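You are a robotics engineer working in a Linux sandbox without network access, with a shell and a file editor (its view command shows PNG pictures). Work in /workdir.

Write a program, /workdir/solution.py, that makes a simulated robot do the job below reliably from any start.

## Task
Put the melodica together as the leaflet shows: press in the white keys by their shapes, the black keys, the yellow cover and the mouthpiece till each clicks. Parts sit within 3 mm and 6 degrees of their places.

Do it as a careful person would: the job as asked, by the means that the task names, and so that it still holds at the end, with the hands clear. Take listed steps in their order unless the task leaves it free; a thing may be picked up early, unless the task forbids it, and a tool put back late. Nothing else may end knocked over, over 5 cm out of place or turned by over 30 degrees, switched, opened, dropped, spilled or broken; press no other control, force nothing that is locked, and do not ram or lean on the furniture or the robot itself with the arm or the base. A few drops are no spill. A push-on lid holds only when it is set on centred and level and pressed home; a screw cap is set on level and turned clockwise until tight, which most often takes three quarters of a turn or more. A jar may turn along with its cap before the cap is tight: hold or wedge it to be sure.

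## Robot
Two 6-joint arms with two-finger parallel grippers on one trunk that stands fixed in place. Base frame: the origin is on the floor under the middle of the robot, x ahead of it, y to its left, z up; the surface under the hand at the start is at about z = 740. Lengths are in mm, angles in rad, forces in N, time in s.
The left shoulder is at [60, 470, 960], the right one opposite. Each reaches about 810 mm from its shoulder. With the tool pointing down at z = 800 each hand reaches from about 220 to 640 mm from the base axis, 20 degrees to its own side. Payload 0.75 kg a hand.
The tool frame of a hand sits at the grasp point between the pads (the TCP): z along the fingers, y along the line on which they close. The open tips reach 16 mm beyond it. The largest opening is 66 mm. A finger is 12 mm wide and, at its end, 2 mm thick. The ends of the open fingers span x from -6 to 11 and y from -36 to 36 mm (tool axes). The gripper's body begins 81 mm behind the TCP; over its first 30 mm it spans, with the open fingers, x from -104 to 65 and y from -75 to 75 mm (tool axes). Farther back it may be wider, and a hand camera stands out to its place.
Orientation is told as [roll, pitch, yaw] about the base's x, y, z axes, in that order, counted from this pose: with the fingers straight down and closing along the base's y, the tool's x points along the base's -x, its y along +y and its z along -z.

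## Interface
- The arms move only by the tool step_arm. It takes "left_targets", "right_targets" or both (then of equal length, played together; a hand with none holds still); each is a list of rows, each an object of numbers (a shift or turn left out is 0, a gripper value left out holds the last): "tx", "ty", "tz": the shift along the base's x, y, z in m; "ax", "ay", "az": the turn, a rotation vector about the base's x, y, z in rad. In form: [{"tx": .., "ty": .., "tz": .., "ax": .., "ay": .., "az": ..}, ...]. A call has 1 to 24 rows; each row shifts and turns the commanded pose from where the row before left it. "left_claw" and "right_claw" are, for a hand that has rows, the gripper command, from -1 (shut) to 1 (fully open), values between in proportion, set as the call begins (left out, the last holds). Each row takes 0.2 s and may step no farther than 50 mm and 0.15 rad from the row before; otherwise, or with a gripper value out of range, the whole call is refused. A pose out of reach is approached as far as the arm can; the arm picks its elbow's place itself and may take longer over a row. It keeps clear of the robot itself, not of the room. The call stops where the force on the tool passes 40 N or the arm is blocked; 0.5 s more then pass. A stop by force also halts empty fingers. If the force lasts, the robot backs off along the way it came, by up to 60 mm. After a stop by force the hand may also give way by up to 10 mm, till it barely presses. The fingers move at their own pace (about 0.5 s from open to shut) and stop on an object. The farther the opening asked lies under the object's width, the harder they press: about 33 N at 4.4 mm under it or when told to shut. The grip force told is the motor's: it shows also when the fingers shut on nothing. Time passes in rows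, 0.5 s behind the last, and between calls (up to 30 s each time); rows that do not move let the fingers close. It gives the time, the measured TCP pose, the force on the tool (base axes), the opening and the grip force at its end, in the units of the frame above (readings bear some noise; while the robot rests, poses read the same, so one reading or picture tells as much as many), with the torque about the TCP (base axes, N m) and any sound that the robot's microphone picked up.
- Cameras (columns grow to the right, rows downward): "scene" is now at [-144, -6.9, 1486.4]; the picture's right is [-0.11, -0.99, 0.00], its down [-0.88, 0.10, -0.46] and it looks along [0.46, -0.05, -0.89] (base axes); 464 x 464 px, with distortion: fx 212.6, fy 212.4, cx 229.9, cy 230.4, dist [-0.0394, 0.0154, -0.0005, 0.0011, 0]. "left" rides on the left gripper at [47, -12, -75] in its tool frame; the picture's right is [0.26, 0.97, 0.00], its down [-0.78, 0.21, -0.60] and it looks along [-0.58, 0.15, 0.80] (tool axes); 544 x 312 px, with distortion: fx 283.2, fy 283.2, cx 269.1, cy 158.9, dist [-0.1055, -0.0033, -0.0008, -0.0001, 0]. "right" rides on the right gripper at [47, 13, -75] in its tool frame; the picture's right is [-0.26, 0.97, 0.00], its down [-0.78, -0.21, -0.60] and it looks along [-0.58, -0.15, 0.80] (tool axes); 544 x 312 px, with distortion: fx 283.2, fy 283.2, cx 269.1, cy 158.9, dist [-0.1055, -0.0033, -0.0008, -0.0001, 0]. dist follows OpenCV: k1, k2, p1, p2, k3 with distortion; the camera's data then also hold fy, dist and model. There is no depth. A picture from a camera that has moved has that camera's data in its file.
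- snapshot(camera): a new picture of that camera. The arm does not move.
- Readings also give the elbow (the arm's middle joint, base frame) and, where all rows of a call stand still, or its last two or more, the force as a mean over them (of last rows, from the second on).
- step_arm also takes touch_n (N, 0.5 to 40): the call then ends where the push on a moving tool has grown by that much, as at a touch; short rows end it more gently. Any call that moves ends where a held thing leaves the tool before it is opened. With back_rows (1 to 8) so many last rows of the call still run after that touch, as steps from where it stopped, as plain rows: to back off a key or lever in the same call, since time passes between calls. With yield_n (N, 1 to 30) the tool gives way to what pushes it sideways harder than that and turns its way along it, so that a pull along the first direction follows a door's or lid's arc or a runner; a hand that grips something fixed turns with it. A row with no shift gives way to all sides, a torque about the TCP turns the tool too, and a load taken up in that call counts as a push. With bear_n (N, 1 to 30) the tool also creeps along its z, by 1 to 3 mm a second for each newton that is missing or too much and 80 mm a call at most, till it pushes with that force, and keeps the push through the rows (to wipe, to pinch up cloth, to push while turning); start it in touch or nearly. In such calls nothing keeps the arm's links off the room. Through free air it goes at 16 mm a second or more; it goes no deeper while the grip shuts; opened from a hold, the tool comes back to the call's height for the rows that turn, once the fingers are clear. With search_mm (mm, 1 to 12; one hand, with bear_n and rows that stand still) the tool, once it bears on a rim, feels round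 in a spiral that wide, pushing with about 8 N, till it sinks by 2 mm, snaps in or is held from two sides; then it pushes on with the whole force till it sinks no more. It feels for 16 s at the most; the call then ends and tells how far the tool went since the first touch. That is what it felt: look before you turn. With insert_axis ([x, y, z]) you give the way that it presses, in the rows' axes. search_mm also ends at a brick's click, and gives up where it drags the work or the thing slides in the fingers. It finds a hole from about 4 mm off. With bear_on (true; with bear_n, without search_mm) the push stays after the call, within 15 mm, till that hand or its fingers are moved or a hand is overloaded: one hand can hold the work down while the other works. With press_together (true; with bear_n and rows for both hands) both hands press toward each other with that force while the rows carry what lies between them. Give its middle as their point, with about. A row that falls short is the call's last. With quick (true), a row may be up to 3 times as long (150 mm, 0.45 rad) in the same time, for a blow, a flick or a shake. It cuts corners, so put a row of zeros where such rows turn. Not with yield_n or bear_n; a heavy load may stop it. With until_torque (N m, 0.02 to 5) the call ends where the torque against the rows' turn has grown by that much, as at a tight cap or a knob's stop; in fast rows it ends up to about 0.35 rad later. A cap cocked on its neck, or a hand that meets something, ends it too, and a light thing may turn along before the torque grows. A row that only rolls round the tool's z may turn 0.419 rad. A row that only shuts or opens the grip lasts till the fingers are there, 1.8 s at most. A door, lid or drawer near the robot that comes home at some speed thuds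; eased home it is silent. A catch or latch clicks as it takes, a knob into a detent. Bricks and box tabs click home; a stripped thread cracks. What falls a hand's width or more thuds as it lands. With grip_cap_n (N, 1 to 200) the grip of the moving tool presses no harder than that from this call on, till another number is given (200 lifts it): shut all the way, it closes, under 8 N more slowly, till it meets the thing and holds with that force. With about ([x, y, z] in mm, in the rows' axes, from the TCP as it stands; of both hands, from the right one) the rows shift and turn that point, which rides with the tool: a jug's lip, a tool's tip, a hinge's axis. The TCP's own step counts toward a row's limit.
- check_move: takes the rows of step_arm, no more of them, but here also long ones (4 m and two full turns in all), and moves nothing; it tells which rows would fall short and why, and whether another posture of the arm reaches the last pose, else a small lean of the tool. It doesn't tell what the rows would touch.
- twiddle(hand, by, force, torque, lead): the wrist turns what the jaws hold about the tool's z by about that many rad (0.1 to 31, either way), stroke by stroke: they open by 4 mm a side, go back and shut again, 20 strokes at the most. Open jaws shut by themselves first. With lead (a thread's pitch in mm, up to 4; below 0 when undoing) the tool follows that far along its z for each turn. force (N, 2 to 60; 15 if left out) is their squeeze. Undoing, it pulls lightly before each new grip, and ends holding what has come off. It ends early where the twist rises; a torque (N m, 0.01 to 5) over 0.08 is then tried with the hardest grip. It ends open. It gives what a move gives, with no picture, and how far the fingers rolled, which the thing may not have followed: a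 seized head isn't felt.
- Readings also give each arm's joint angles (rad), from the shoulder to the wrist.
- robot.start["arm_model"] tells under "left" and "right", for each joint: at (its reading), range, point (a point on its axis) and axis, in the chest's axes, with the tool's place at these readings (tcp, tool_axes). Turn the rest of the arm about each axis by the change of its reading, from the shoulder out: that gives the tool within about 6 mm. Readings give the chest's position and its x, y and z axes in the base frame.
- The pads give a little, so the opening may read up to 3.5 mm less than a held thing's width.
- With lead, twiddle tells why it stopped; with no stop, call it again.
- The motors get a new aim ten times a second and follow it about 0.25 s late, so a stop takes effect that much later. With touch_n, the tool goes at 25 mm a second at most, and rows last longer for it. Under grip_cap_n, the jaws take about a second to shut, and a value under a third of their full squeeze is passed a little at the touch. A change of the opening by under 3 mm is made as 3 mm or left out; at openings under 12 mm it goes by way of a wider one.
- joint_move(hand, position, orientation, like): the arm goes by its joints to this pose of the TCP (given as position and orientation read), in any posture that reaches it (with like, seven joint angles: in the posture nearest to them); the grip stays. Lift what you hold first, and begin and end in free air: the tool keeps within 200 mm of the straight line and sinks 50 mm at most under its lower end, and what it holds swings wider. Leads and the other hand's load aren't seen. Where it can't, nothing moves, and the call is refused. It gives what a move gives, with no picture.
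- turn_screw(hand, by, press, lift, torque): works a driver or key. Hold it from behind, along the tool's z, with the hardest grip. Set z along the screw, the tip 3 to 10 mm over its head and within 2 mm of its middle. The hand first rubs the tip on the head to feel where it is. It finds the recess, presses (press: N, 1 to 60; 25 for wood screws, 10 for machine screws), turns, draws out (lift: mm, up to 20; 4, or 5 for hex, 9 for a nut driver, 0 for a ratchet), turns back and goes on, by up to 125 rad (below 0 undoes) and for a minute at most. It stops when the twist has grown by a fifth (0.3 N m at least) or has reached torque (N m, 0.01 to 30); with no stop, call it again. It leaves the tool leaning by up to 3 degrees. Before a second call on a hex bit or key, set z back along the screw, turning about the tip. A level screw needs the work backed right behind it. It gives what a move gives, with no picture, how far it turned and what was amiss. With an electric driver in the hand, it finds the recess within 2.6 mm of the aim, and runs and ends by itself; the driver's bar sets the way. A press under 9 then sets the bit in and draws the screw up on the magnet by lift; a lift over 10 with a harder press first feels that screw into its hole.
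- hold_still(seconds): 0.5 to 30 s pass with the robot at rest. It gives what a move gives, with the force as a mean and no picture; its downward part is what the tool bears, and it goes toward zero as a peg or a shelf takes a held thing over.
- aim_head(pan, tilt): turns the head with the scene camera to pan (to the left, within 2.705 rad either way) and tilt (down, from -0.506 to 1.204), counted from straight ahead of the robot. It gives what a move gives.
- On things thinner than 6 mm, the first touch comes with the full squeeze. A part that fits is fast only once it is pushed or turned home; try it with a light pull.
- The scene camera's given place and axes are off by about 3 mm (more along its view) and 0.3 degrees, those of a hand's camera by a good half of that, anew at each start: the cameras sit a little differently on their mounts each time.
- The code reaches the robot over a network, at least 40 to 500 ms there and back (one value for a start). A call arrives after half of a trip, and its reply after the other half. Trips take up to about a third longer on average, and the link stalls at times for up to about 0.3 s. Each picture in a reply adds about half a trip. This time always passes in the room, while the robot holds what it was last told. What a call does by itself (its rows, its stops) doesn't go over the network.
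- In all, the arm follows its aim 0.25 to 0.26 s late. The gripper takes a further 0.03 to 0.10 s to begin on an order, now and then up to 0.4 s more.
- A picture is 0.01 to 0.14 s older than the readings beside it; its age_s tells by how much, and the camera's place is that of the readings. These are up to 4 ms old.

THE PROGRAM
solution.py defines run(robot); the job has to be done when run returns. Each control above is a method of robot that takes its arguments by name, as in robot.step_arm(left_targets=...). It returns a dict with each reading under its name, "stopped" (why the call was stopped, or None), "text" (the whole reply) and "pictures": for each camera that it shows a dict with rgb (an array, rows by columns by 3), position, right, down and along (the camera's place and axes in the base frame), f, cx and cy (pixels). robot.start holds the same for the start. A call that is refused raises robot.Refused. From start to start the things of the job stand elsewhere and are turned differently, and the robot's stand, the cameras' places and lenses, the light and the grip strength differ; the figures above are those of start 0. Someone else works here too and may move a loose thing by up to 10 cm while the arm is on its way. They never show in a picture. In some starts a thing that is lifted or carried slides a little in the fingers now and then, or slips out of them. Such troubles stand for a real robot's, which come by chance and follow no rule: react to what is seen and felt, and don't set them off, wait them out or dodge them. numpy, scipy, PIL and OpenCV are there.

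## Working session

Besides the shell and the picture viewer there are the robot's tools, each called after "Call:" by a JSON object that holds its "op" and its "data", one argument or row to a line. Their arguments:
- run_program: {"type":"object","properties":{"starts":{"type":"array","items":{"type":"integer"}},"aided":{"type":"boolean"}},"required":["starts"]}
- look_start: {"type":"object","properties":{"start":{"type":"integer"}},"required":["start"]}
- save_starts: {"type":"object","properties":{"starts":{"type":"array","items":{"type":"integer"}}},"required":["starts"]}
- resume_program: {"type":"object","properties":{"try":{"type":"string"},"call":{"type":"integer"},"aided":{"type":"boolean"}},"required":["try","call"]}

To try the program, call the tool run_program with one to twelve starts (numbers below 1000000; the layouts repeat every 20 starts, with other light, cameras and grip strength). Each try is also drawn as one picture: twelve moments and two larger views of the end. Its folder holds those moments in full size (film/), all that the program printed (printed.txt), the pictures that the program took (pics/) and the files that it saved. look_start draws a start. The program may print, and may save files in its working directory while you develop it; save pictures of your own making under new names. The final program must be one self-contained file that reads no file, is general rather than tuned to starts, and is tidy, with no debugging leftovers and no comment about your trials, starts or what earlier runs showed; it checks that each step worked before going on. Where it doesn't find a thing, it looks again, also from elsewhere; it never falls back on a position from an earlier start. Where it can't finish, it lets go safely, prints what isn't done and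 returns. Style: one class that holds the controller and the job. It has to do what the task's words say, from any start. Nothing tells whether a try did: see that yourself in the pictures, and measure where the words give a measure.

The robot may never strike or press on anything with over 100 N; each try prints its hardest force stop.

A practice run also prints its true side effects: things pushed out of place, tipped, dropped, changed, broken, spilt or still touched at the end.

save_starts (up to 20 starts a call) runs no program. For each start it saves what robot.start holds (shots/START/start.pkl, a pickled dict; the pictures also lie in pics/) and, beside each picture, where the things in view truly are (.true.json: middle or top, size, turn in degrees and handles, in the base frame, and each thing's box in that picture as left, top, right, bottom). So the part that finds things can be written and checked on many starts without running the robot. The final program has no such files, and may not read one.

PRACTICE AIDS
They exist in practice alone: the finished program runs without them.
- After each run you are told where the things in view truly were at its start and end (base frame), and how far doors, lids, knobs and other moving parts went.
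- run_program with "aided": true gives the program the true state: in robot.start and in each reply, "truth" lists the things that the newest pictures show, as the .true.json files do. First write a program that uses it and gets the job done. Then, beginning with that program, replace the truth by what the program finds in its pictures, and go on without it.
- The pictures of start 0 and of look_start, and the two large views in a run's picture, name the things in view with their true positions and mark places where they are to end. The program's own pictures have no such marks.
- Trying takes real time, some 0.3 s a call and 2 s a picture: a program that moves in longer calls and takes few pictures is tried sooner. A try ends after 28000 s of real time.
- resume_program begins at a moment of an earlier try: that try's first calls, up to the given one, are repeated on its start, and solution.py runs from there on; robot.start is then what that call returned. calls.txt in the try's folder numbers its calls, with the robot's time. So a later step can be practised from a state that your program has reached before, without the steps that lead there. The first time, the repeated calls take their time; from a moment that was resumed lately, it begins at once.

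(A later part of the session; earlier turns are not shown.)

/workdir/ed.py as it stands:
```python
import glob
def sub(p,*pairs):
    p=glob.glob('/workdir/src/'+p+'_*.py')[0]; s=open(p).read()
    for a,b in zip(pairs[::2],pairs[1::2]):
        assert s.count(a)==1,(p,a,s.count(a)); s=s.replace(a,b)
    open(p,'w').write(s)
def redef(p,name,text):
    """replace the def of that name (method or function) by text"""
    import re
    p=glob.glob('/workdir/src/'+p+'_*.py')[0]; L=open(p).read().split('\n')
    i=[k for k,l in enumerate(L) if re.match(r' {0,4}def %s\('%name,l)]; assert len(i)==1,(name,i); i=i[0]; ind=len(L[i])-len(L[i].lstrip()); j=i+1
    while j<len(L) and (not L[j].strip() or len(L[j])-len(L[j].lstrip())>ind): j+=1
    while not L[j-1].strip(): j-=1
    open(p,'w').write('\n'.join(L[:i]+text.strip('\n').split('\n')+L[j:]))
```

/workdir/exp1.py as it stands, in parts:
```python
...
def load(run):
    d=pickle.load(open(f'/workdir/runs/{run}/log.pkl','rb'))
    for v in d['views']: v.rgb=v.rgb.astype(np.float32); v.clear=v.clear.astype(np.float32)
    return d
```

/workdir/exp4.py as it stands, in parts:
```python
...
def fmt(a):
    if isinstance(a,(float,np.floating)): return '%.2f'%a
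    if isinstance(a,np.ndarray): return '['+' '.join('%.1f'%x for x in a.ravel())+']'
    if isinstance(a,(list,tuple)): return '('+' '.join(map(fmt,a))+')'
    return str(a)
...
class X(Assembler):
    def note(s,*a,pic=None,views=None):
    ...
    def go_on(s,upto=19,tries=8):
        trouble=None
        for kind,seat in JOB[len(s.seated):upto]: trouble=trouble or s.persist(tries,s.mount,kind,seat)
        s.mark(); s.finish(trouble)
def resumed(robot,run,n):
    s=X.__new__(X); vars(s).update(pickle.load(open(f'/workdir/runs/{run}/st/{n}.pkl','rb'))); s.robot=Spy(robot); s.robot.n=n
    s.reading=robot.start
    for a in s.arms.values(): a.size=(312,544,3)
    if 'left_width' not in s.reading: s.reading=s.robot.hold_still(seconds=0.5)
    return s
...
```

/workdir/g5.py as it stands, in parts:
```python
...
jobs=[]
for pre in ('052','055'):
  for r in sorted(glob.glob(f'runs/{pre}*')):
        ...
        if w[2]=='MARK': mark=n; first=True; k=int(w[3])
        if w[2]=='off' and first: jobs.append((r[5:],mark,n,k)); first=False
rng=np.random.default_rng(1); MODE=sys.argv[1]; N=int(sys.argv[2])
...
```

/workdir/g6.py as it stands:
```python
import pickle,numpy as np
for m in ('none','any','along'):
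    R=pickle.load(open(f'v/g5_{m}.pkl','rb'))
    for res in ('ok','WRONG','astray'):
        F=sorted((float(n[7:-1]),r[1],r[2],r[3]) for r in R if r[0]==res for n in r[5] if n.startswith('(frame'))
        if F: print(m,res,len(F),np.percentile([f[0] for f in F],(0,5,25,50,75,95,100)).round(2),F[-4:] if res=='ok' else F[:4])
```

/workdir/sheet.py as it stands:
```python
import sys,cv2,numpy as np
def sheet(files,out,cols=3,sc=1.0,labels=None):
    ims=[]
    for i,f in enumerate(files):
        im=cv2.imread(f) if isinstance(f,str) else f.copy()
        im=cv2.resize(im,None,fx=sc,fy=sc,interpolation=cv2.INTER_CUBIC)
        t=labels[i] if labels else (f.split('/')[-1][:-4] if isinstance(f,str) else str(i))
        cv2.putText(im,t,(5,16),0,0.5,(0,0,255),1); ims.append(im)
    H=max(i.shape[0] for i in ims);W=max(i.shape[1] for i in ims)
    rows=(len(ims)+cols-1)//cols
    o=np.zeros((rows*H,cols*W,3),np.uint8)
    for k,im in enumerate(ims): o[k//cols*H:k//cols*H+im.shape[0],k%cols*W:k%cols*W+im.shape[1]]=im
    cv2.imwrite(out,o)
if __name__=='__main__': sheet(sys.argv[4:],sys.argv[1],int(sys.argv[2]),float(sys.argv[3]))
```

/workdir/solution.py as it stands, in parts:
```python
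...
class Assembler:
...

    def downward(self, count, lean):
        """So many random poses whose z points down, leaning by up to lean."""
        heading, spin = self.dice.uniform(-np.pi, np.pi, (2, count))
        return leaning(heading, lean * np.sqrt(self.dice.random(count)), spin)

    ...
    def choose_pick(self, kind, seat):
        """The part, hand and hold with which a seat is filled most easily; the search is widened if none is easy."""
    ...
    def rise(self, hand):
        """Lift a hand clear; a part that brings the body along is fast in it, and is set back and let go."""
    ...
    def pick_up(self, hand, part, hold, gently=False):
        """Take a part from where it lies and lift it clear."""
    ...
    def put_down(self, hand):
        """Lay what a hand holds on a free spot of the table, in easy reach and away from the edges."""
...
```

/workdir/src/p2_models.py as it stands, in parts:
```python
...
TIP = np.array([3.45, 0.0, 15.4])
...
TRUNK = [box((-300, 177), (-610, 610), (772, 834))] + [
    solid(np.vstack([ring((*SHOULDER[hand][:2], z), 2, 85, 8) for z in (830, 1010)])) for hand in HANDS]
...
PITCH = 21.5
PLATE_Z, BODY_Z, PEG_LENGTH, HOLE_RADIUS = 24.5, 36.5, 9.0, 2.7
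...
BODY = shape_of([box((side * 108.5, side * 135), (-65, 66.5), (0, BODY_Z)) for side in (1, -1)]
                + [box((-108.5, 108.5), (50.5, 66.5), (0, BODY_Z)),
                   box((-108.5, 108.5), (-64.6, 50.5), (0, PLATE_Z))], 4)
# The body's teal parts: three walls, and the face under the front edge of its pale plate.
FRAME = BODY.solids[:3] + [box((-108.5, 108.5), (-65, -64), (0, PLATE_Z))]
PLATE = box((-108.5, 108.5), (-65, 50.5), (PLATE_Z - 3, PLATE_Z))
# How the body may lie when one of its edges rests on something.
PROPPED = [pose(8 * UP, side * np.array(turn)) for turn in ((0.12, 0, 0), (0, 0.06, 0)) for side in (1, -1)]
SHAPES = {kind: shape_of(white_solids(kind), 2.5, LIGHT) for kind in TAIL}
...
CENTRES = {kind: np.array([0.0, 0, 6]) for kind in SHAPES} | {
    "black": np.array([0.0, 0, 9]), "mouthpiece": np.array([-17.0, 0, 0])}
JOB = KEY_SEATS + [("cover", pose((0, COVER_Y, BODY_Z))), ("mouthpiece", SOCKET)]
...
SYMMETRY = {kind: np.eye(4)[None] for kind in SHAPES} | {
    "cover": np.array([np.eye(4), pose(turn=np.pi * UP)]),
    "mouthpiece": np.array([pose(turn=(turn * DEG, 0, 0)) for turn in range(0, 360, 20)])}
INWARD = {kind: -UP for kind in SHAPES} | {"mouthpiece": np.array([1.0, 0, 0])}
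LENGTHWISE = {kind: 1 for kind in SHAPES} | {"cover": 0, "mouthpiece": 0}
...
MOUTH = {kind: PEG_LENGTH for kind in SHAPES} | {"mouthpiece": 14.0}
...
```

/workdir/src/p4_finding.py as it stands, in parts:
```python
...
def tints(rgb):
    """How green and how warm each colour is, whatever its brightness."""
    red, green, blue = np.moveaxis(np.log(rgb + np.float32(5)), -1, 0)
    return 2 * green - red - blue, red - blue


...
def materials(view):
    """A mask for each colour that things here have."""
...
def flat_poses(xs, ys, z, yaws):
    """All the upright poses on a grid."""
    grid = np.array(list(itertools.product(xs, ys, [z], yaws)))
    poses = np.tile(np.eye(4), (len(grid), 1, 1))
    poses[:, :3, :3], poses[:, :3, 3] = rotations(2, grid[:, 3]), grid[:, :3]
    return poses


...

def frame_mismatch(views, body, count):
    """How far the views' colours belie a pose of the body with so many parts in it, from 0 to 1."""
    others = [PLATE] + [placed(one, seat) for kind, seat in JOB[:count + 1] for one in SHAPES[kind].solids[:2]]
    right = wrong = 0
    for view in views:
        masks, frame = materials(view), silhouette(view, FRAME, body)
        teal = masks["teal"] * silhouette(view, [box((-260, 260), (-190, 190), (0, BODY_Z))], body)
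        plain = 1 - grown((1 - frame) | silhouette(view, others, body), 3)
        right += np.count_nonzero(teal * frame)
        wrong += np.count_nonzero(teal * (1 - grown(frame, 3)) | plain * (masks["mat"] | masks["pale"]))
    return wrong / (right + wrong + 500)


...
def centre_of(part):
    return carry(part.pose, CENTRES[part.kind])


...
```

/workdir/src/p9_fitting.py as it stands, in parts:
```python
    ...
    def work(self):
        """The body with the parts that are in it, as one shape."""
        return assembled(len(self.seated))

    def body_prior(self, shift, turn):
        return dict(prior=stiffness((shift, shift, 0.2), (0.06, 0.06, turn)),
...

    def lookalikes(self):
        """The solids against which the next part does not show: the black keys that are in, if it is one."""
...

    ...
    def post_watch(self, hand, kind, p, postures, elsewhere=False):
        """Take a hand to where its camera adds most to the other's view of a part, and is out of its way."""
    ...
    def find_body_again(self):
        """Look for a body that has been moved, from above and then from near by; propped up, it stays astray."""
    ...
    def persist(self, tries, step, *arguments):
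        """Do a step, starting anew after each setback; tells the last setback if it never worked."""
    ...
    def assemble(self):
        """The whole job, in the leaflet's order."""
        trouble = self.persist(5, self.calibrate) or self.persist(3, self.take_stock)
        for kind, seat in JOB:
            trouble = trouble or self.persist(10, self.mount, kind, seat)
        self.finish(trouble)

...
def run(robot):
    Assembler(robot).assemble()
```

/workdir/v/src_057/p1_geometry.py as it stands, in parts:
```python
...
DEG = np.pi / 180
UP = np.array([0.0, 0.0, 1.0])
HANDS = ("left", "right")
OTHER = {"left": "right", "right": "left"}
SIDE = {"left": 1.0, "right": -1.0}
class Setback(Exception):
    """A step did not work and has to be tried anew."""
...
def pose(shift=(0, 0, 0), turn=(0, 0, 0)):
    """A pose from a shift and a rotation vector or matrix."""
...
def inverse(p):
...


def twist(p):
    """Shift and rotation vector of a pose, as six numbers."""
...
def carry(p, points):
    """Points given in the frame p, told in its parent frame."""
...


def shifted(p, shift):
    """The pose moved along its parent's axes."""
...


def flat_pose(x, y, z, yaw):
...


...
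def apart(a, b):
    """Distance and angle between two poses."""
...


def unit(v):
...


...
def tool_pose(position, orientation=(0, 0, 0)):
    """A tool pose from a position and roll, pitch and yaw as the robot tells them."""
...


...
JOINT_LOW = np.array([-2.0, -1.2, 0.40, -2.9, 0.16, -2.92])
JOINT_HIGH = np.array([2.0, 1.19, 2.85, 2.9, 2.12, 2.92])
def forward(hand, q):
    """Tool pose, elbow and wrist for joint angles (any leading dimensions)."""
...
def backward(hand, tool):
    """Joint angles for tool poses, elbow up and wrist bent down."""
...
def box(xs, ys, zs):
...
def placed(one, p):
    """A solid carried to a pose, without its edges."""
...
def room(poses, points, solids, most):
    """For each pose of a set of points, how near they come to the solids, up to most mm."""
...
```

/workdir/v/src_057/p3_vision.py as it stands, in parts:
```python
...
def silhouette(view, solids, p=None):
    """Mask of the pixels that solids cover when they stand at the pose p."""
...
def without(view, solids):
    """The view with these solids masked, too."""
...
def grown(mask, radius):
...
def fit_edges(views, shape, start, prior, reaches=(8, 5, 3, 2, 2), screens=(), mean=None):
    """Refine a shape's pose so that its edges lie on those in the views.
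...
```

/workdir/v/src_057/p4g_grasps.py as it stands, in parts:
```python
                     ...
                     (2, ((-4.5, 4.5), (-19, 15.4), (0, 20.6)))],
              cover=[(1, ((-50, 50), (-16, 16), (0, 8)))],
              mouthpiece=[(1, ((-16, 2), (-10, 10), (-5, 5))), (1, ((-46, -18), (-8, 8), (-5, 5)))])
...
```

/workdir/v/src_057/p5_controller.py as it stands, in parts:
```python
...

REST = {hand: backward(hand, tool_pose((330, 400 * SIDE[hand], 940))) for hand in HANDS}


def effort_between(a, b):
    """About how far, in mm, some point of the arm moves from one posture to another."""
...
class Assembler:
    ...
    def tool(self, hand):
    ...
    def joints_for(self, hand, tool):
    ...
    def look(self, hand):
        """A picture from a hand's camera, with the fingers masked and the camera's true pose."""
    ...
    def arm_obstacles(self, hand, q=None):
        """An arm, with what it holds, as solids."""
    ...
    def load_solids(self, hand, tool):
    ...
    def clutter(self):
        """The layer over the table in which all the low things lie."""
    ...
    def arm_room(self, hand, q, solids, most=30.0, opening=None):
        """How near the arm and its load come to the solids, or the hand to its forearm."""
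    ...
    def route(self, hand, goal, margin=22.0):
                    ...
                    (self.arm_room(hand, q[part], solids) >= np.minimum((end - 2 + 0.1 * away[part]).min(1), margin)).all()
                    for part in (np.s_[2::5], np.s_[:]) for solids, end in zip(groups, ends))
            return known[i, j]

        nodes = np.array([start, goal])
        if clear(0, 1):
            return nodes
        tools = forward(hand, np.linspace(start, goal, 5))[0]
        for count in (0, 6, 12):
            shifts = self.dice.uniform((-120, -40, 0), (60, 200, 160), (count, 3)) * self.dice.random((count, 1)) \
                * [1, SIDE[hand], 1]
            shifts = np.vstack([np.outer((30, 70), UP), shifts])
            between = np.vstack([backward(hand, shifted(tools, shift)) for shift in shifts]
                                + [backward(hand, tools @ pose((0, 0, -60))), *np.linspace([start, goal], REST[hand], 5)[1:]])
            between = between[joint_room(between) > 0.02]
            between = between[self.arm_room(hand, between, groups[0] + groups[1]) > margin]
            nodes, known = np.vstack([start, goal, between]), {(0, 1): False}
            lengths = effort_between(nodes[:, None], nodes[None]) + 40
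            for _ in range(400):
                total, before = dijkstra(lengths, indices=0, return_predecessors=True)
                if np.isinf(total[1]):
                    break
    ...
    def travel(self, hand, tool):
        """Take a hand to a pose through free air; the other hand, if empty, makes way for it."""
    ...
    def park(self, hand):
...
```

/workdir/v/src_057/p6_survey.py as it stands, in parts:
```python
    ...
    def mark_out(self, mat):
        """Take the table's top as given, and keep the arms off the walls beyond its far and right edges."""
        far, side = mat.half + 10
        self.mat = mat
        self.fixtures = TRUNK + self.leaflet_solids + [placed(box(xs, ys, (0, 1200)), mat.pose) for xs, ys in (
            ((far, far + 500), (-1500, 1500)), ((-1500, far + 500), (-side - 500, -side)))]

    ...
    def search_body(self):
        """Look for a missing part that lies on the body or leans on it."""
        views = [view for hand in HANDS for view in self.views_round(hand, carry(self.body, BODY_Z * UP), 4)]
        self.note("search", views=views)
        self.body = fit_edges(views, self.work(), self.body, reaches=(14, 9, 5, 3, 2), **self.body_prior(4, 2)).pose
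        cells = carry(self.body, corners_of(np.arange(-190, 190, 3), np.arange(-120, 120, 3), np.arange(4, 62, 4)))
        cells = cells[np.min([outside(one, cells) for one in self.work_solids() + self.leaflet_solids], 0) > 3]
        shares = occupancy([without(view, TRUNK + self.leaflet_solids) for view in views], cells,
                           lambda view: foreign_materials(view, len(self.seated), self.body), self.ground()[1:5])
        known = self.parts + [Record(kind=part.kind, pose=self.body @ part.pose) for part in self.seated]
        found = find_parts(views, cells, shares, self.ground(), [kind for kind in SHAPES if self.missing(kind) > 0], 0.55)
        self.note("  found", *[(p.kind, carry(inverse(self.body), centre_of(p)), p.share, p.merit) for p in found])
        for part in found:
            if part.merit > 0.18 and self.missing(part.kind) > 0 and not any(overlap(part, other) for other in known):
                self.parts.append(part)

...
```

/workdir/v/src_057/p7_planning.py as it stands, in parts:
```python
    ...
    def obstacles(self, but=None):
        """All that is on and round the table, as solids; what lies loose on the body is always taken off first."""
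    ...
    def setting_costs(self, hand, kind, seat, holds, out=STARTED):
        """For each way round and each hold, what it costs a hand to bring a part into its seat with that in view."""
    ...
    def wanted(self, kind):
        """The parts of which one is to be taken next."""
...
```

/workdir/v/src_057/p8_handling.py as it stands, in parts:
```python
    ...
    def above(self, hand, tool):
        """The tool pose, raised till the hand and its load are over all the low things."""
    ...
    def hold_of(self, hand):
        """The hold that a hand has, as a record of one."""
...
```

View /workdir/v/a.png

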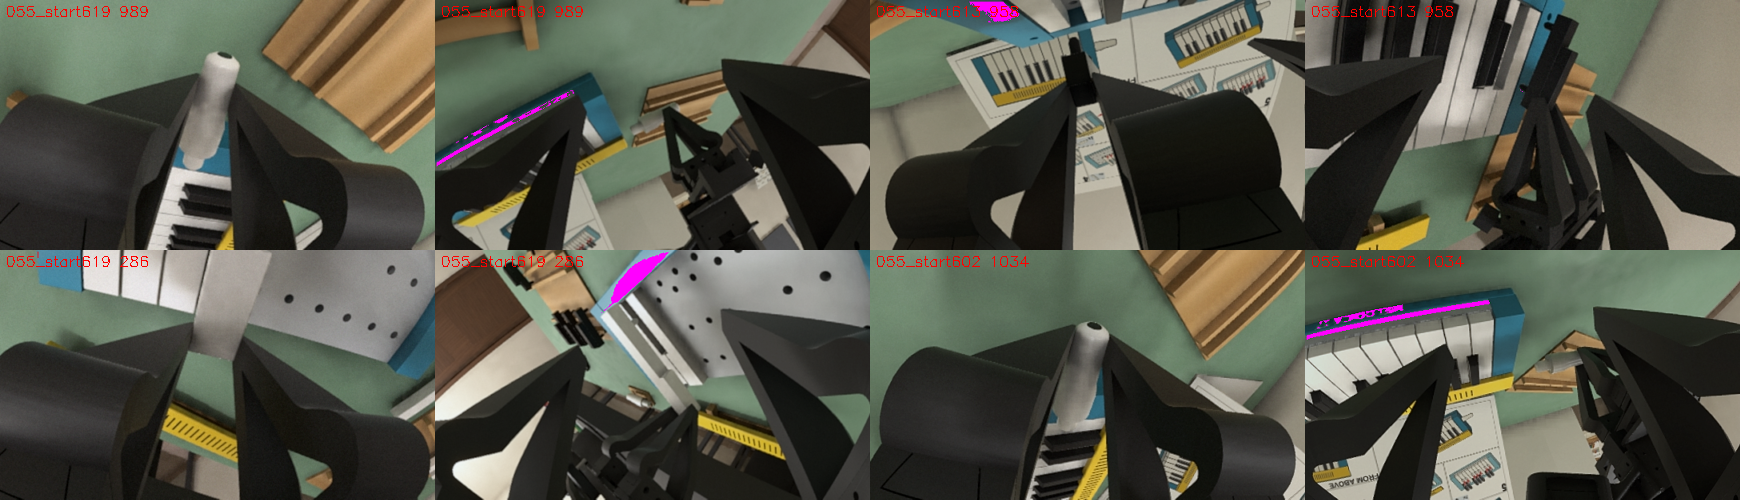

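```bash
cd /workdir && cat > e_.py <<'E'
from ed import *
sub('p2','''# The body's teal parts: three walls, and the face under the front edge of its pale plate.
FRAME = BODY.solids[:3] + [box((-108.5, 108.5), (-65, -64), (0, PLATE_Z))]
PLATE = box((-108.5, 108.5), (-65, 50.5), (PLATE_Z - 3, PLATE_Z))
''','''# The body's walls are teal, its plate is pale, and its front has both colours.
WALLS, FRONT = BODY.solids[:3], box((-108.5, 108.5), (-65, -64), (0, PLATE_Z))
PLATE = box((-108.5, 108.5), (-65, 50.5), (PLATE_Z - 1, PLATE_Z))
''')
redef('p4','frame_mismatch','''
def colour_mismatch(views, body, count):
    """How far the views' colours belie a pose of the body with so many parts in it, from 0 to 1."""
    others = [PLATE, FRONT] + [placed(one, seat) for kind, seat in JOB[:count + 1] for one in SHAPES[kind].solids[:3]]
    right = wrong = 0
    for view in views:
        masks, frame = materials(view), silhouette(view, WALLS + [FRONT], body)
        teal = masks["teal"] * silhouette(view, [box((-260, 260), (-190, 190), (0, BODY_Z))], body)
        bare = (masks["mat"] | masks["pale"]) * (tints(view.rgb)[1] > -0.12)
        walls = 1 - grown((1 - frame) | silhouette(view, others, body), 3)
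        right += np.count_nonzero(teal * frame)
        wrong += np.count_nonzero(teal * (1 - grown(frame, 3)) | bare * walls)
    return wrong / (right + wrong + 500)
''')
sub('p9','frame_mismatch(','colour_mismatch(')
E
PYTHONPATH=. python e_.py; sed -i "s/for pre in ('052','055')/for pre in ('047','049','052','055')/; s/if w\[2\]=='off' and first:/if w[2]=='inspect' and sys.argv[1]=='none' or w[2]=='off' and (first or k>16 and sys.argv[1]=='none'):/" g5.py
cat >> g6.py <<'E'
        F=sorted((round(float(r[5][0][6:-1])-float(r[5][1][7:-1]),2),r[5][1][7:-1],r[1][-3:],r[2],r[3]) for r in R if r[0]==res)
        if F and res!='astray': print('   combined',np.percentile([f[0] for f in F],(0,1,5,50,95,99,100)).round(2),F[:5] if res=='ok' else F[-7:])
E
for m in "none 1500" "any 150" "along 100"; do python g5.py $m | head -1; done; python g6.py
```

```text
Counter({'ok': 1500}) cpu 0.28 1.75
Counter({'astray': 82, 'WRONG': 59, 'ok': 9}) cpu 0.69 1.47
Counter({'WRONG': 84, 'ok': 9, 'astray': 7}) cpu 0.71 1.52
none ok 1500 [0.   0.   0.   0.   0.   0.01 0.23] [(0.09, '055_start619', 175, 0), (0.1, '055_start608', 169, 0), (0.11, '055_start610', 253, 0), (0.23, '055_start610', 239, 0)]
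   combined [0.46 0.58 0.68 0.8  0.88 0.94 0.97] [(0.46, '0.02', '518', 1185, 18), (0.46, '0.03', '518', 1189, 18), (0.5, '0.01', '316', 1273, 18), (0.5, '0.02', '618', 1098, 18), (0.51, '0.01', '316', 1269, 18)]
any ok 9 [0.   0.   0.   0.   0.   0.01 0.01] [(0.0, '055_start611', 235, 3), (0.0, '055_start611', 471, 9), (0.0, '055_start613', 451, 7), (0.01, '047_start319', 888, 15)]
   combined [0.78 0.78 0.78 0.83 0.88 0.88 0.88] [(0.78, '0.00', '317', 873, 15), (0.79, '0.00', '402', 778, 14), (0.81, '0.00', '312', 195, 1), (0.83, '0.00', '611', 235, 3), (0.83, '0.01', '319', 888, 15)]
any WRONG 59 [0.11 0.2  0.45 0.62 0.74 0.88 0.96] [(0.11, '047_start311', 856, 14), (0.16, '047_start305', 765, 12), (0.16, '049_start406', 1059, 17), (0.21, '047_start308', 394, 6)]
   combined [-0.54 -0.54 -0.46 -0.11  0.36  0.48  0.52] [(0.24, '0.35', '314', 795, 14), (0.25, '0.39', '602', 887, 15), (0.28, '0.28', '602', 1034, 18), (0.35, '0.21', '308', 394, 6), (0.45, '0.16', '305', 765, 12), (0.45, '0.16', '406', 1059, 17), (0.52, '0.11', '311', 856, 14)]
any astray 82 [0.34 0.57 0.71 0.82 0.91 0.98 0.99] [(0.34, '055_start611', 276, 4), (0.5, '049_start419', 747, 15), (0.53, '052_start511', 144, 0), (0.55, '052_start511', 666, 10)]
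along ok 9 [0.   0.   0.   0.   0.   0.01 0.01] [(0.0, '052_start514', 442, 7), (0.0, '055_start611', 175, 1), (0.0, '055_start611', 235, 3), (0.01, '047_start319', 888, 15)]
   combined [0.78 0.78 0.78 0.83 0.86 0.87 0.87] [(0.78, '0.00', '500', 516, 9), (0.79, '0.00', '315', 498, 5), (0.8, '0.00', '505', 1050, 13), (0.81, '0.00', '514', 442, 7), (0.83, '0.00', '507', 554, 7)]
along WRONG 84 [0.32 0.43 0.57 0.68 0.78 0.88 0.97] [(0.32, '055_start613', 1003, 17), (0.37, '052_start511', 144, 0), (0.41, '049_start400', 296, 4), (0.43, '047_start308', 226, 1)]
   combined [-0.5  -0.48 -0.39 -0.15  0.09  0.24  0.28] [(0.08, '0.59', '409', 579, 10), (0.09, '0.48', '608', 157, 0), (0.09, '0.50', '611', 696, 13), (0.13, '0.48', '619', 155, 0), (0.2, '0.54', '419', 839, 16), (0.23, '0.37', '511', 144, 0), (0.28, '0.32', '613', 1003, 17)]
along astray 7 [0.58 0.61 0.68 0.76 0.88 0.91 0.91] [(0.58, '055_start602', 374, 4), (0.68, '055_start608', 318, 4), (0.69, '049_start407', 1674, 14), (0.76, '052_start501', 325, 4)]
```

```bash
cd /workdir && cat > e_.py <<'E'
from ed import *
redef('p9','watch','''
    def track_body(self, views, screens):
        """Follow the body near its known place; tells whether it is there.

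        Its keys and holes repeat, so that edges alone also fit a body that has been moved.
        """
        fit = max((fit_edges(views, self.work(), self.body, reaches=reaches, screens=screens, **self.body_prior(4, 2))
                   for reaches in ((14, 9, 5, 3), (4, 3))), key=lambda fit: fit.share)
        for xs, ys in (([0], (-14, -7, 7, 14)), (PITCH * np.array([-1, -0.5, 0.5, 1]), [0]), ([0], (-7, 7))):
            if fit.share < 0.72:
                others = [fit_edges(views, self.work(), start, reaches=(9, 5, 3), screens=screens, **self.body_prior(10, 2))
                          for start in fit.pose @ flat_poses(xs, ys, 0, [0])]
                fit = max([fit] + [other for other in others if other.share > fit.share + 0.05], key=lambda one: one.share)
        mismatch = colour_mismatch([without(view, screens + self.leaflet_solids) for view in views], fit.pose, len(self.seated))
        self.note("body", fit.share, twist(inverse(self.body) @ fit.pose) * U, mismatch)
        if mismatch > max(fit.share - 0.38, 0.12) or apart(fit.pose, self.body)[0] > 16 and fit.share < 0.7:
            return False
        self.body = fit.pose
        return True

    def watch(self, hands):
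        """Pictures from the hands. The first that shows the body tells where it is; the others are set right by it."""
        views, holder = [self.look(hand) for hand in hands], self.holder()
        screens = self.load_solids(holder, self.tool(holder)) if holder else []
        there = self.track_body(views, screens)
        fits = [(view, fit_edges([view], self.work(), self.body, reaches=(4, 3, 2), screens=screens,
                                 **self.body_prior(0.4, 0.1))) for view in views]
        self.note("bodies", [(f.share, f.count) for _, f in fits], twist(inverse(fits[0][1].pose) @ fits[-1][1].pose) * U)
        for view, fit in fits:
            view.clear *= bool(fit.share > 0.3 or fit.count < 200)
        fits = [(view, fit) for view, fit in fits if fit.share > 0.4 and fit.count > 30]
        if not there or not fits:
            self.body_astray = True
            raise Setback("the body is not where it was")
        self.body = fits[0][1].pose
        for view, fit in fits:
            view.pose = self.body @ inverse(fit.pose) @ view.pose
        return [without(view, self.lookalikes()) for view in views]
''')
sub('p6','''        self.body = fit_edges(views, self.work(), self.body, reaches=(14, 9, 5, 3, 2), **self.body_prior(4, 2)).pose
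''','''        if not self.track_body(views, []):
            self.find_body_again()
''')
E
PYTHONPATH=. python e_.py; for m in "none 600" "any 150" "along 100"; do python g5.py $m ; done
cat > g8.py <<'E'
from exp4 import *
for f in sorted(glob.glob('runs/0[45][2579]*/scan?*.pkl')):
    r=f.split('/')[1]; n=int(f.split('scan')[1][:-4])
    if not any(l.startswith(f'#{n} ') and 'search' in l for l in open(f'runs/{r}/trace.txt')): continue
    if r.endswith('615') and n>700: continue
    d=pickle.load(open(f,'rb')); s=X.__new__(X); vars(s).update(d['state']); s.note=lambda *a,**k:print(r,n,len(s.seated),fmt(a[1:]),end=' ')
    print(s.track_body(d['views'],[]))
E
python g8.py | awk '{print $1,$2,$3,$4,$(NF-1),$NF}' | tr '\n' ';'
```

```text
Counter({'ok': 600}) cpu 0.27 1.68
Counter({'astray': 141, 'ok': 9}) cpu 0.67 1.48
Counter({'astray': 91, 'ok': 9}) cpu 0.66 1.37
042_start203 1103 16 (0.83 0.00) True;042_start203 219 0 (0.85 0.00) True;042_start206 906 14 (0.81 0.00) True;047_start301 562 9 (0.83 0.00) True;047_start301 889 14 (0.85 0.00) True;047_start301 979 15 (0.84 0.00) True;047_start319 343 3 (0.83 0.00) True;049_start404 718 13 (0.81 0.00) True;049_start404 868 15 (0.83 0.00) True;049_start407 233 0 (0.86 0.00) True;049_start407 294 0 (0.86 0.00) True;049_start407 355 0 (0.87 0.00) True;049_start407 542 0 (0.86 0.00) True;049_start407 603 0 (0.87 0.00) True;049_start407 662 0 (0.85 0.00) True;049_start407 722 0 (0.86 0.00) True;049_start407 915 0 (0.87 0.00) True;049_start416 833 13 (0.83 0.00) True;049_start416 954 14 (0.85 0.00) True;052_start501 505 8 (0.83 0.00) True;052_start501 916 15 (0.82 0.00) True;052_start511 1044 15 (0.85 0.00) True;052_start511 632 10 (0.84 0.00) True;052_start511 740 11 (0.84 0.00) True;052_start511 967 14 (0.84 0.00) True;052_start514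 427 7 (0.84 0.00) True;052_start514 888 15 (0.84 0.00) True;052_start517 870 15 (0.85 0.00) True;052_start517 938 16 (0.83 0.00) True;055_start603 904 16 (0.84 0.00) True;055_start608 1042 16 (0.81 0.00) True;055_start610 296 0 (0.86 0.07) True;055_start611 861 15 (0.85 0.00) True;055_start611 953 16 (0.87 0.00) True;055_start615 576 7 (0.82 0.00) True;055_start615 662 7 (0.82 0.00) True;
```

```bash
cd /workdir && cat > mk.py <<'E'
import os
os.environ['OMP_NUM_THREADS']=os.environ['OPENBLAS_NUM_THREADS']='1'
from exp4 import *
import dev
dev.fit_part=lambda views,kind,start,*a,**k: Record(pose=start,share=.9,count=100,lead=9)
dev.fit_edges=lambda views,shape,start,*a,**k: Record(pose=start,share=.9,count=100)
def rest(kind,p,table):
    """nearest stable pose on the table"""
    P=np.vstack([o.corners for o in SHAPES[kind].solids]); H=ConvexHull(P); c=CENTRES[kind]; d=-p[2,:3].copy()
    for _ in range(3000):
        j=((P-c)@d).argmax(); v=P[j]-c; d=unit(d-2e-3*unit(v-d*(v@d)))
    n=H.equations[(H.equations[:,:3]@d).argmax(),:3]; R=Rotation.align_vectors([-UP],[p[:3,:3]@n])[0].as_matrix()@p[:3,:3]
    q=pose(carry(p,c)-R@c,R); q[2,3]+=table-carry(q,P)[:,2].min(); return q
class K(X):
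    def note(s,*a,**k):
        if a[0] in('PICK','CHAIN','SETBACK','nudge'): s.log.append(fmt(a) if s.verbose else fmt(a[:2] if a[0]!='PICK' else (a[0],a[2],len(a)-6,a[5])))
    def mark(s): pass
    def follow(s,paths,*a,**k):
        for h,p in paths.items(): s.arms[h].q=p[-1]
        return True
    def grip(s,h,o,*a): s.reading[h+'_width']=max(o,s.w)
    def look(s,h): return None
    def track_held(s,*a): return True
    def track_racks(s,*a): pass
    def take(s,h,part,hold,*a,**k):
        s.w=hold.width-1; X.take(s,h,part,hold,*a,**k); s.w=0
    def let_go(s,h,o):
        held=s.arms[h].held
        if held and not s.arms[OTHER[h]].held: s.lying=Record(kind=held.kind,pose=rest(held.kind,s.tool(h)@held.pose,s.table),share=.9,merit=.5,failures=0); s.log.append(fmt(('down',centre_of(s.lying),s.lying.pose[2,2])))
        X.let_go(s,h,o)
    def rake(s,h,part,stroke): X.rake(s,h,part,stroke); s.lying.pose=shifted(s.lying.pose,stroke.pull*.8)
    def clear_doubts(s,kind):
        if s.doubts or not s.wanted(kind):
            s.doubts=[]; s.parts=[p for p in s.parts if p.kind!=kind]+[s.lying]
            for h in HANDS: s.grip(h,66); s.park(h)
    def slide_body(s,p): pass
    def insert(s,hand,seat):
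        held=s.arms[hand].held; kind=held.kind
        seat = seat @ SYMMETRY[kind][s.setting_costs(hand, kind, seat, s.hold_of(hand)).argmin()]
        goal=lambda out:s.body @ shifted(seat, -out * INWARD[kind]) @ inverse(held.pose)
        s.hover=hover=s.above(hand,goal(MOUTH[kind]+8)); s.travel(hand,hover)
        s.post_watch(OTHER[hand],kind,goal(MOUTH[kind]+5)@held.pose,s.joints_for(hand,np.array([hover,goal(0)])))
    def drive_home(s,*a): pass
    def drive(s,h,c):
        if c is None and s.keep: pickle.dump(dict(vars(s),robot=None),open(s.keep,'wb')); s.keep=None
        X.drive(s,h,c)
    def route(s,h,goal,*a,**k): s.last=(h,goal); return X.route(s,h,goal,*a,**k)
def at(run,k):
    n=[int(l.split()[0][1:]) for l in open(f'/workdir/runs/{run}/trace.txt') if f' MARK {k} ' in l][0]
    s=K.__new__(K); vars(s).update(pickle.load(open(f'/workdir/runs/{run}/st/{n}.pkl','rb'))); s.reading=dict(left_width=66,right_width=66,stopped=None)
    s.robot=Record(Refused=ZeroDivisionError); s.log=[]; s.w=0; s.verbose=False; s.keep=None; s.attempts=collections.Counter(); s.standing=None
    for a in s.arms.values(): a.size=(312,544,3); a.held=None
    return s
E
cat > g9.py <<'E'
from mk import *
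from multiprocessing import Pool
runs=[r[5:] for r in sorted(glob.glob('runs/05[25]*')) if r[-3:] not in('508','615')]
def job(i):
    cv2.setNumThreads(1); rng=np.random.default_rng(i); run='055_start602' if i<6 else runs[i%len(runs)]
    s=at(run,17); kind,seat=JOB[17]; s.parts=[p for p in s.parts if p.kind!=kind]
    while True:
        p=rest(kind,flat_pose(*rng.uniform((260,-450),(560,450)),0,rng.uniform(-3.14,3.14))@pose(turn=(rng.choice([.4,-.4,.4,-.4,1.57,3.14]),0,0)),s.table)
        if i<2: p=rest(kind,flat_pose(553,-490,0,-6*DEG)@pose(turn=(.4-.8*i,0,0)),s.table)
        if i<2 or room(p,SHAPES[kind].points,s.obstacles()[1:],5)[0]>2 and (np.abs(carry(inverse(s.mat.pose)@p,SHAPES[kind].points)[:,:2])<s.mat.half).all(): break
    s.lying=Record(kind=kind,pose=p,share=.9,merit=.5,failures=0); s.keep=f'v/noway{i}.pkl'; t=time.process_time()
    r=s.persist(4,s.mount,kind,seat)
    return f"{i} {run[-3:]} {fmt(p[:2,3])} z{p[2,2]:.1f} cpu{time.process_time()-t:.0f} {'FAIL' if r else 'ok'} "+' '.join(l for l in s.log if 'CHAIN' not in l)[:330]
if __name__=='__main__':
  with Pool(2) as P:
    for r in P.imap(job,eval(sys.argv[1])): print(r,flush=True)
E
rm -f v/noway*; timeout 560 python g9.py "range(30)"
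```

```text
0 602 [553.1 -489.1] z0.8 cpu399 FAIL (nudge move_aside) (down [524.7 -490.5 752.4] 0.84) (nudge move_aside) (down [532.7 -501.1 752.4] 0.84) (SETBACK no cover can be held properly) (nudge move_aside) (down [479.8 -485.7 752.4] 0.84) (nudge move_aside) (down [522.0 -496.4 767.3] 0.89) (PICK right 1 8.93) (SETBACK there is no way for the right hand) (SETBACK there is
1 602 [552.9 -490.9] z0.8 cpu7 FAIL (PICK right 2 25.09) (SETBACK there is no way for the left hand) (SETBACK there is no way for the left hand) (SETBACK there is no way for the left hand) (SETBACK there is no way for the left hand)
2 602 [440.9 205.4] z0.8 cpu1 ok (PICK left 2 26.03)
3 602 [480.5 410.4] z0.8 cpu1 ok (PICK left 2 23.43)
4 602 [421.1 288.2] z-1.0 cpu1 ok (PICK left 2 14.42)
5 602 [358.3 276.0] z0.8 cpu1 ok (PICK left 2 23.33)
6 512 [279.6 330.0] z-0.0 cpu198 ok (nudge move_aside) (down [349.7 254.1 756.5] 0.00) (nudge move_aside) (down [353.2 243.0 752.8] -0.71) (PICK left 2 22.57)
```

```bash
cd /workdir && cat > g10.py <<'E'
from mk import *
for f in sys.argv[1:]:
    s=K.__new__(K); vars(s).update(pickle.load(open(f,'rb'))); s.keep=None
    h=s.holder(); goal=s.joints_for(h,s.hover) if hasattr(s,'hover') else s.last[1]; h,goal=s.last
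    print(f,h,s.holder(),'q',s.arms[h].q,'goal',goal); held=s.arms[h].held
    if held: hp=inverse(held.pose); print('hold tip',carry(hp,TIP),'z',hp[:3,2],'x',hp[:3,0])
    Q=np.linspace(s.arms[h].q,goal,13); T=forward(h,Q)[0]
    print('tcp',T[0,:3,3],T[-1,:3,3],'z',T[0,:3,2],T[-1,:3,2])
    for name,g in (('self',[]),('trunk',TRUNK),('leaf',s.leaflet_solids),('walls',s.fixtures[-2:]),('other',s.arm_obstacles(OTHER[h])),('clutter',s.clutter())):
        print(name,s.arm_room(h,Q,g).round(0))
print(JOINT_LOW,JOINT_HIGH,REST)
E
python g10.py v/noway*.pkl; grep -n "^def room" -A22 src/p1_geometry.py
```

```text
v/noway0.pkl right right q [ 0.13  0.29  2.3  -1.86  0.46 -1.42] goal [0.51 0.98 0.99 0.9  0.95 1.67]
hold tip [28.67  0.    3.33] z [-0.71  0.   -0.71] x [-0.71  0.    0.71]
tcp [ 481.55 -501.67  835.72] [543.04 -52.14 820.02] z [ 0.63 -0.35 -0.7 ] [-0.02  0.72 -0.69]
self [30. 30. 30. 30. 30. 30. 30. 30. 30. 30. 30. 30. 30.]
trunk [30. 30. 30. 30. 30. 30. 30. 30. 30. 30. 30. 30. 30.]
leaf [30. 30. 30. 30. 30. 30. 30. 30. 30. 30. 30. 30. 30.]
walls [30. 30. 28. 15. 30. 30. 30. 30. 30. 30. 30. 30. 30.]
other [30. 30. 30. 30. 30. 30. 30. 30. 30. 30. 30. 30. 30.]
clutter [ 10.  21.  13. -14. -55. -92. -90. -89. -91. -89. -92. -49.  10.]
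v/noway1.pkl left left q [-1.48  0.33  1.89  0.78  0.92  1.82] goal [-0.56  1.    0.97 -0.78  0.92 -1.66]
hold tip [43.  0.  2.] z [-0.71  0.   -0.71] x [-0.71  0.    0.71]
tcp [207.12  60.03 879.11] [531.57  40.73 804.64] z [ 0.57 -0.09 -0.82] [-0.01 -0.65 -0.76]
self [30. 30. 30. 30. 30. 30. 30. 30. 30. 30. 30. 30. 30.]
trunk [27. 26. 22. 30. 30. 30. 30. 30. 30. 30. 30. 30. 30.]
leaf [30. 30. 30. 30. 30. 30. 30. 30. 30. 30. 30. 30. 30.]
walls [30. 30. 30. 30. 30. 30. 30. 30. 30. 30. 30. 30. 30.]
other [30. 30. 30. 30. 30. 30. 30. 30. 30. 30. 30. 30. 30.]
clutter [ 19.  -4. -33. -66. -92. -91. -92. -93. -92. -86. -52. -19.  10.]
[-2.   -1.2   0.4  -2.9   0.16 -2.92] [2.   1.19 2.85 2.9  2.12 2.92] {'left': array([-0.25, -0.17,  2.18,  0.  ,  1.14, -0.25]), 'right': array([ 0.25, -0.17,  2.18,  0.  ,  1.14,  0.25])}
260:def room(poses, points, solids, most):
261-    """For each pose of a set of points, how near they come to the solids, up to most mm."""
262-    poses = np.asarray(poses, np.float32).reshape(-1, 4, 4)
263-    result = np.full(len(poses), float(most))
264-    points = np.c_[points, np.ones(len(points))].astype(np.float32)
265-    for chunk in np.array_split(np.arange(len(poses)), len(poses) * len(points) // 100000 + 1):
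266-        if not len(chunk):
267-            continue
268-        cloud = np.array([(poses[chunk, axis] @ points.T).ravel() for axis in range(3)])
269-        gaps = np.full(cloud.shape[1], most, np.float32)
270-        first, last = cloud.min(1), cloud.max(1)
271-        for one in solids:
272-            low, high = one.corners.min(0) - most, one.corners.max(0) + most
273-            if (low < last).all() and (high > first).all():
274-                near = np.flatnonzero((cloud[2] > float(low[2])) & (cloud[2] < float(high[2])))
275-                for axis in (0, 1):
276-                    near = near[(cloud[axis, near] > low[axis]) & (cloud[axis, near] < high[axis])]
277-                gaps[near] = np.minimum(gaps[near], (one.planes[:, :3] @ cloud[:, near] + one.planes[:, 3:]).max(0))
278-        result[chunk] = gaps.reshape(len(chunk), -1).min(1)
279-    return result
280-
281-
282-def hidden(points, eye, solids, grow=-0.05):
```

```bash
cd /workdir && cat > e_.py <<'E'
from ed import *
sub('p5','''REST = {hand: backward(hand, tool_pose((330, 400 * SIDE[hand], 940))) for hand in HANDS}
''','''REST = {hand: backward(hand, tool_pose((330, 400 * SIDE[hand], 940))) for hand in HANDS}
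# From the resting posture, this raises the wrist to where it can swing a long part any way.
ALOFT = np.array([0, 0.05, -0.45])
''','''        for count in (0, 6, 12):
''','''        for count in (0, 6, 12, 18):
''','''            between = np.vstack([backward(hand, shifted(tools, shift)) for shift in shifts]
''','''            high = np.tile(np.linspace(start, goal, 5), (count // 2, 1, 1))
            high[..., :3] = REST[hand][:3] + ALOFT + self.dice.normal(0, count / 70, (len(high), 1, 3))
            between = np.vstack([backward(hand, shifted(tools, shift)) for shift in shifts]
                                + [*high, *(high[:, ::4] + [start, goal]) / 2]
''')
sub('p4g','''cover=[(1, ((-50, 50), (-16, 16), (0, 8)))],''','''cover=[(1, ((-50, 50), (-16, 16), (0, 8))), (2, ((-70, 70), (-15, 15), (0, 8.4)))],''')
E
PYTHONPATH=. python e_.py; cat > g11.py <<'E'
from mk import *
for f in sys.argv[1:]:
    s=K.__new__(K); vars(s).update(pickle.load(open(f,'rb'))); s.keep=None
    h,goal=s.last
    for i in range(5):
        t=time.process_time(); r=s.route(h,goal); print(f,None if r is None else fmt(list(forward(h,r)[0][:,:3,3].round())),'%.1f'%(time.process_time()-t))
E
python g11.py v/noway*.pkl; mkdir -p v/old; mv v/noway* v/old; timeout 500 python g9.py "range(30)"
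```

```text
v/noway0.pkl ([482.0 -502.0 836.0] [545.0 -412.0 1192.0] [543.0 -52.0 890.0] [543.0 -52.0 820.0]) 0.2
v/noway0.pkl ([482.0 -502.0 836.0] [531.0 -349.0 1178.0] [543.0 -52.0 820.0]) 0.2
v/noway0.pkl ([482.0 -502.0 836.0] [517.0 -343.0 1212.0] [543.0 -52.0 820.0]) 0.2
v/noway0.pkl ([482.0 -502.0 836.0] [556.0 -463.0 1224.0] [538.0 -60.0 875.0] [543.0 -52.0 820.0]) 0.3
v/noway0.pkl ([482.0 -502.0 836.0] [546.0 -422.0 1227.0] [543.0 -52.0 890.0] [543.0 -52.0 820.0]) 0.3
v/noway1.pkl ([207.0 60.0 879.0] [432.0 181.0 1030.0] [532.0 125.0 1035.0] [532.0 41.0 805.0]) 0.3
v/noway1.pkl ([207.0 60.0 879.0] [438.0 182.0 1055.0] [539.0 130.0 1064.0] [532.0 41.0 805.0]) 0.2
v/noway1.pkl ([207.0 60.0 879.0] [481.0 316.0 1071.0] [532.0 41.0 805.0]) 0.3
v/noway1.pkl ([207.0 60.0 879.0] [516.0 315.0 1081.0] [532.0 41.0 805.0]) 0.3
v/noway1.pkl ([207.0 60.0 879.0] [439.0 201.0 1043.0] [541.0 147.0 1052.0] [532.0 41.0 805.0]) 0.3
0 602 [553.1 -489.1] z0.8 cpu415 ok (nudge move_aside) (down [524.7 -490.5 752.4] 0.84) (nudge move_aside) (down [478.6 -525.2 767.3] 0.89) (SETBACK no cover can be held properly) (nudge move_aside) (down [503.6 -523.3 752.4] 0.84) (nudge move_aside) (down [538.6 -475.1 755.3] -0.00) (PICK right 2 15.57)
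1 602 [552.9 -490.9] z0.8 cpu2 ok (PICK right 2 25.09)
2 602 [440.9 205.4] z0.8 cpu1 ok (PICK left 2 26.03)
3 602 [480.5 410.4] z0.8 cpu1 ok (PICK left 2 23.43)
4 602 [421.1 288.2] z-1.0 cpu1 ok (PICK left 2 14.42)
5 602 [358.3 276.0] z0.8 cpu1 ok (PICK left 2 23.33)
6 512 [279.6 330.0] z-0.0 cpu1 ok (PICK left 2 11.90)
7 513 [289.9 420.8] z0.8 cpu106 ok (nudge move_aside) (down [479.3 464.9 754.9] 0.71) (PICK left 2 14.69)
8 514 [505.1 -69.3] z0.8 cpu201 ok (nudge move_aside) (down [578.8 -564.6 752.9] 0.84) (PICK right 1 9.21)
9 517 [494.7 438.1] z0.8 cpu1 ok (PICK left 1 17.49)
10 518 [361.5 68.2] z0.0 cpu2 ok (PICK left 2 11.87)
11 602 [439.7 355.3] z0.8 cpu1 ok (PICK left 2 22.53)
12 603 [440.1 190.3] z0.0 cpu1 ok (PICK left 2 11.70)
13 604 [283.8 401.1] z0.8 cpu1 ok (PICK left 1 19.81)
14 608 [279.1 132.2] z0.0 cpu1 ok (PICK left 2 11.90)
15 609 [504.1 448.1] z0.0 cpu1 ok (PICK left 2 11.55)
16 610 [284.1 158.9] z0.8 cpu1 ok (PICK left 2 20.16)
17 611 [298.8 343.5] z0.8 cpu1 ok (PICK left 1 18.80)
18 613 [543.6 -427.1] z0.8 cpu104 ok (nudge move_aside) (down [437.5 -489.4 756.0] 0.00) (PICK right 2 13.26)
19 616 [454.1 375.2] z0.8 cpu1 ok (PICK left 1 18.15)
20 618 [333.8 32.4] z0.0 cpu1 ok (PICK right 2 16.95)
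21 619 [293.7 412.4] z-1.0 cpu7 ok (PICK left 3 22.11)
22 500 [398.5 439.4] z0.8 cpu1 ok (PICK left 2 20.97)
23 501 [447.4 218.4] z0.0 cpu1 ok (PICK left 2 11.66)
24 505 [383.0 398.7] z-0.0 cpu1 ok (PICK left 2 11.85)
25 506 [351.1 251.0] z0.8 cpu1 ok (PICK left 1 15.65)
26 507 [407.9 -239.9] z0.8 cpu0 ok (PICK right 1 20.65)
27 511 [415.3 62.1] z0.0 cpu1 ok (PICK left 2 11.87)
```

```bash
cd /workdir && cat > e_.py <<'E'
from ed import *
sub('p5','ALOFT = np.array([0, 0.05, -0.45])','ALOFT = np.array([0, 0.05, -0.35])')
sub('p6','box(xs, ys, (0, 1200))','box(xs, ys, (0, 2000))')
E
PYTHONPATH=. python e_.py; python g11.py v/old/noway[01].pkl | cut -c1-150; cat > g9.py <<'E'
from mk import *
from multiprocessing import Pool
runs=[r[5:] for r in sorted(glob.glob('runs/05[25]*')+glob.glob('runs/04[79]*')) if r[-3:] not in('508','615')]
def job(a):
    k,i=a; cv2.setNumThreads(1); rng=np.random.default_rng(i+1000*k); run=runs[rng.integers(len(runs))]
    s=at(run,k); kind,seat=JOB[k]; s.parts=[p for p in s.parts if p.kind!=kind]; s.mark_out(s.mat)
    while True:
        p=rest(kind,flat_pose(*rng.uniform((230,-480),(580,480)),0,rng.uniform(-3.14,3.14))@pose(turn=rng.uniform(-3.14,3.14)*np.eye(3)[LENGTHWISE[kind]]),s.table)
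        if room(p,SHAPES[kind].points,s.obstacles()[1:],5)[0]>1 and (np.abs(carry(inverse(s.mat.pose)@p,SHAPES[kind].points)[:,:2])<s.mat.half).all(): break
    s.lying=Record(kind=kind,pose=p,share=.9,merit=.5,failures=0); s.keep=f'v/noway{k}_{i}.pkl'; t=time.process_time()
    r=s.persist(4,s.mount,kind,seat)
    if not r and not any('SETBACK' in l for l in s.log): return '.' if not any('nudge' in l for l in s.log) else 'n'
    return f"\n{k} {i} {run[-3:]} {fmt(p[:2,3])} z{p[2,2]:.1f} cpu{time.process_time()-t:.0f} {'FAIL' if r else 'ok'} "+' '.join(l for l in s.log if 'CHAIN' not in l)[:330]+'\n'
if __name__=='__main__':
  with Pool(2) as P:
    for r in P.imap(job,eval(sys.argv[1])): print(r,end='',flush=True)
E
timeout 550 python g9.py "[(k,i) for i in range(40) for k in (18,10+i%7,i%10)]"
```

```text
v/old/noway0.pkl ([482.0 -502.0 836.0] [482.0 -502.0 866.0] [498.0 -384.0 1078.0] [543.0 -52.0 850.0] [543.0 -52.0 820.0]) 0.3
v/old/noway0.pkl ([482.0 -502.0 836.0] [521.0 -353.0 1133.0] [543.0 -52.0 820.0]) 0.3
v/old/noway0.pkl ([482.0 -502.0 836.0] [510.0 -346.0 1166.0] [543.0 -52.0 820.0]) 0.3
v/old/noway0.pkl ([482.0 -502.0 836.0] [550.0 -464.0 1178.0] [543.0 -52.0 890.0] [543.0 -52.0 820.0]) 0.4
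v/old/noway0.pkl ([482.0 -502.0 836.0] [540.0 -424.0 1180.0] [543.0 -52.0 890.0] [543.0 -52.0 820.0]) 0.3
v/old/noway1.pkl ([207.0 60.0 879.0] [467.0 338.0 1105.0] [532.0 41.0 805.0]) 0.4
v/old/noway1.pkl ([207.0 60.0 879.0] [431.0 190.0 1036.0] [531.0 133.0 1044.0] [532.0 41.0 805.0]) 0.3
v/old/noway1.pkl ([207.0 60.0 879.0] [461.0 323.0 1031.0] [532.0 41.0 805.0]) 0.4
v/old/noway1.pkl ([207.0 60.0 879.0] [497.0 321.0 1040.0] [532.0 41.0 805.0]) 0.3
v/old/noway1.pkl ([207.0 60.0 879.0] [461.0 354.0 1029.0] [532.0 41.0 805.0]) 0.3
.......................n..........................................................................n.....................
```

```bash
cd /workdir && sed -i 's/self.persist(10, self.mount, kind, seat)/self.persist(12, self.mount, kind, seat)/' src/p9_fitting.py && grep -H "MARK 17" runs/055_start60[234]/trace.txt runs/055_start61[139]/trace.txt; cat > res2.py <<'E'
import sys; sys.path.insert(0,'/workdir')
from exp4 import *
def run(robot):
    st=os.getcwd().split('start')[-1]; RUN='055_start'+st
    N=[int(l.split()[0][1:]) for l in open(f'/workdir/runs/{RUN}/trace.txt') if ' MARK 17 ' in l][0]
    s=resumed(robot,RUN,N); s.mark_out(s.mat); kind,seat=JOB[17]
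    for h in HANDS: s.rise(h)
    part,hand,chain=s.choose_pick(kind,seat); s.pick_up(hand,part,chain.holds[0])
    plain=s.downward
    if st in('602','611','619'):
        def tilted(n,lean):
            T=plain(12*n,1.3); k=np.abs((T@s.arms[hand].held.pose)[:,2,:3]); T=T[(k[:,0]<.05)&(k[:,1]>.88)]; return s.dice.choice(T,n)
        s.downward=tilted; s.table+=12
    s.put_down(hand)
    if 'downward' in vars(s): del s.downward; s.table-=12
    s.go_on(18,tries=10)
E
cp res2.py solution.py
```

```text
runs/055_start602/trace.txt:#974 t1354 MARK 17 cpu 102.83
runs/055_start603/trace.txt:#1017 t1645 MARK 17 cpu 127.53
runs/055_start604/trace.txt:#990 t1641 MARK 17 cpu 144.72
runs/055_start611/trace.txt:#1059 t1680 MARK 17 cpu 144.98
runs/055_start613/trace.txt:#986 t1666 MARK 17 cpu 110.67
runs/055_start619/trace.txt:#912 t1252 MARK 17 cpu 117.68
```

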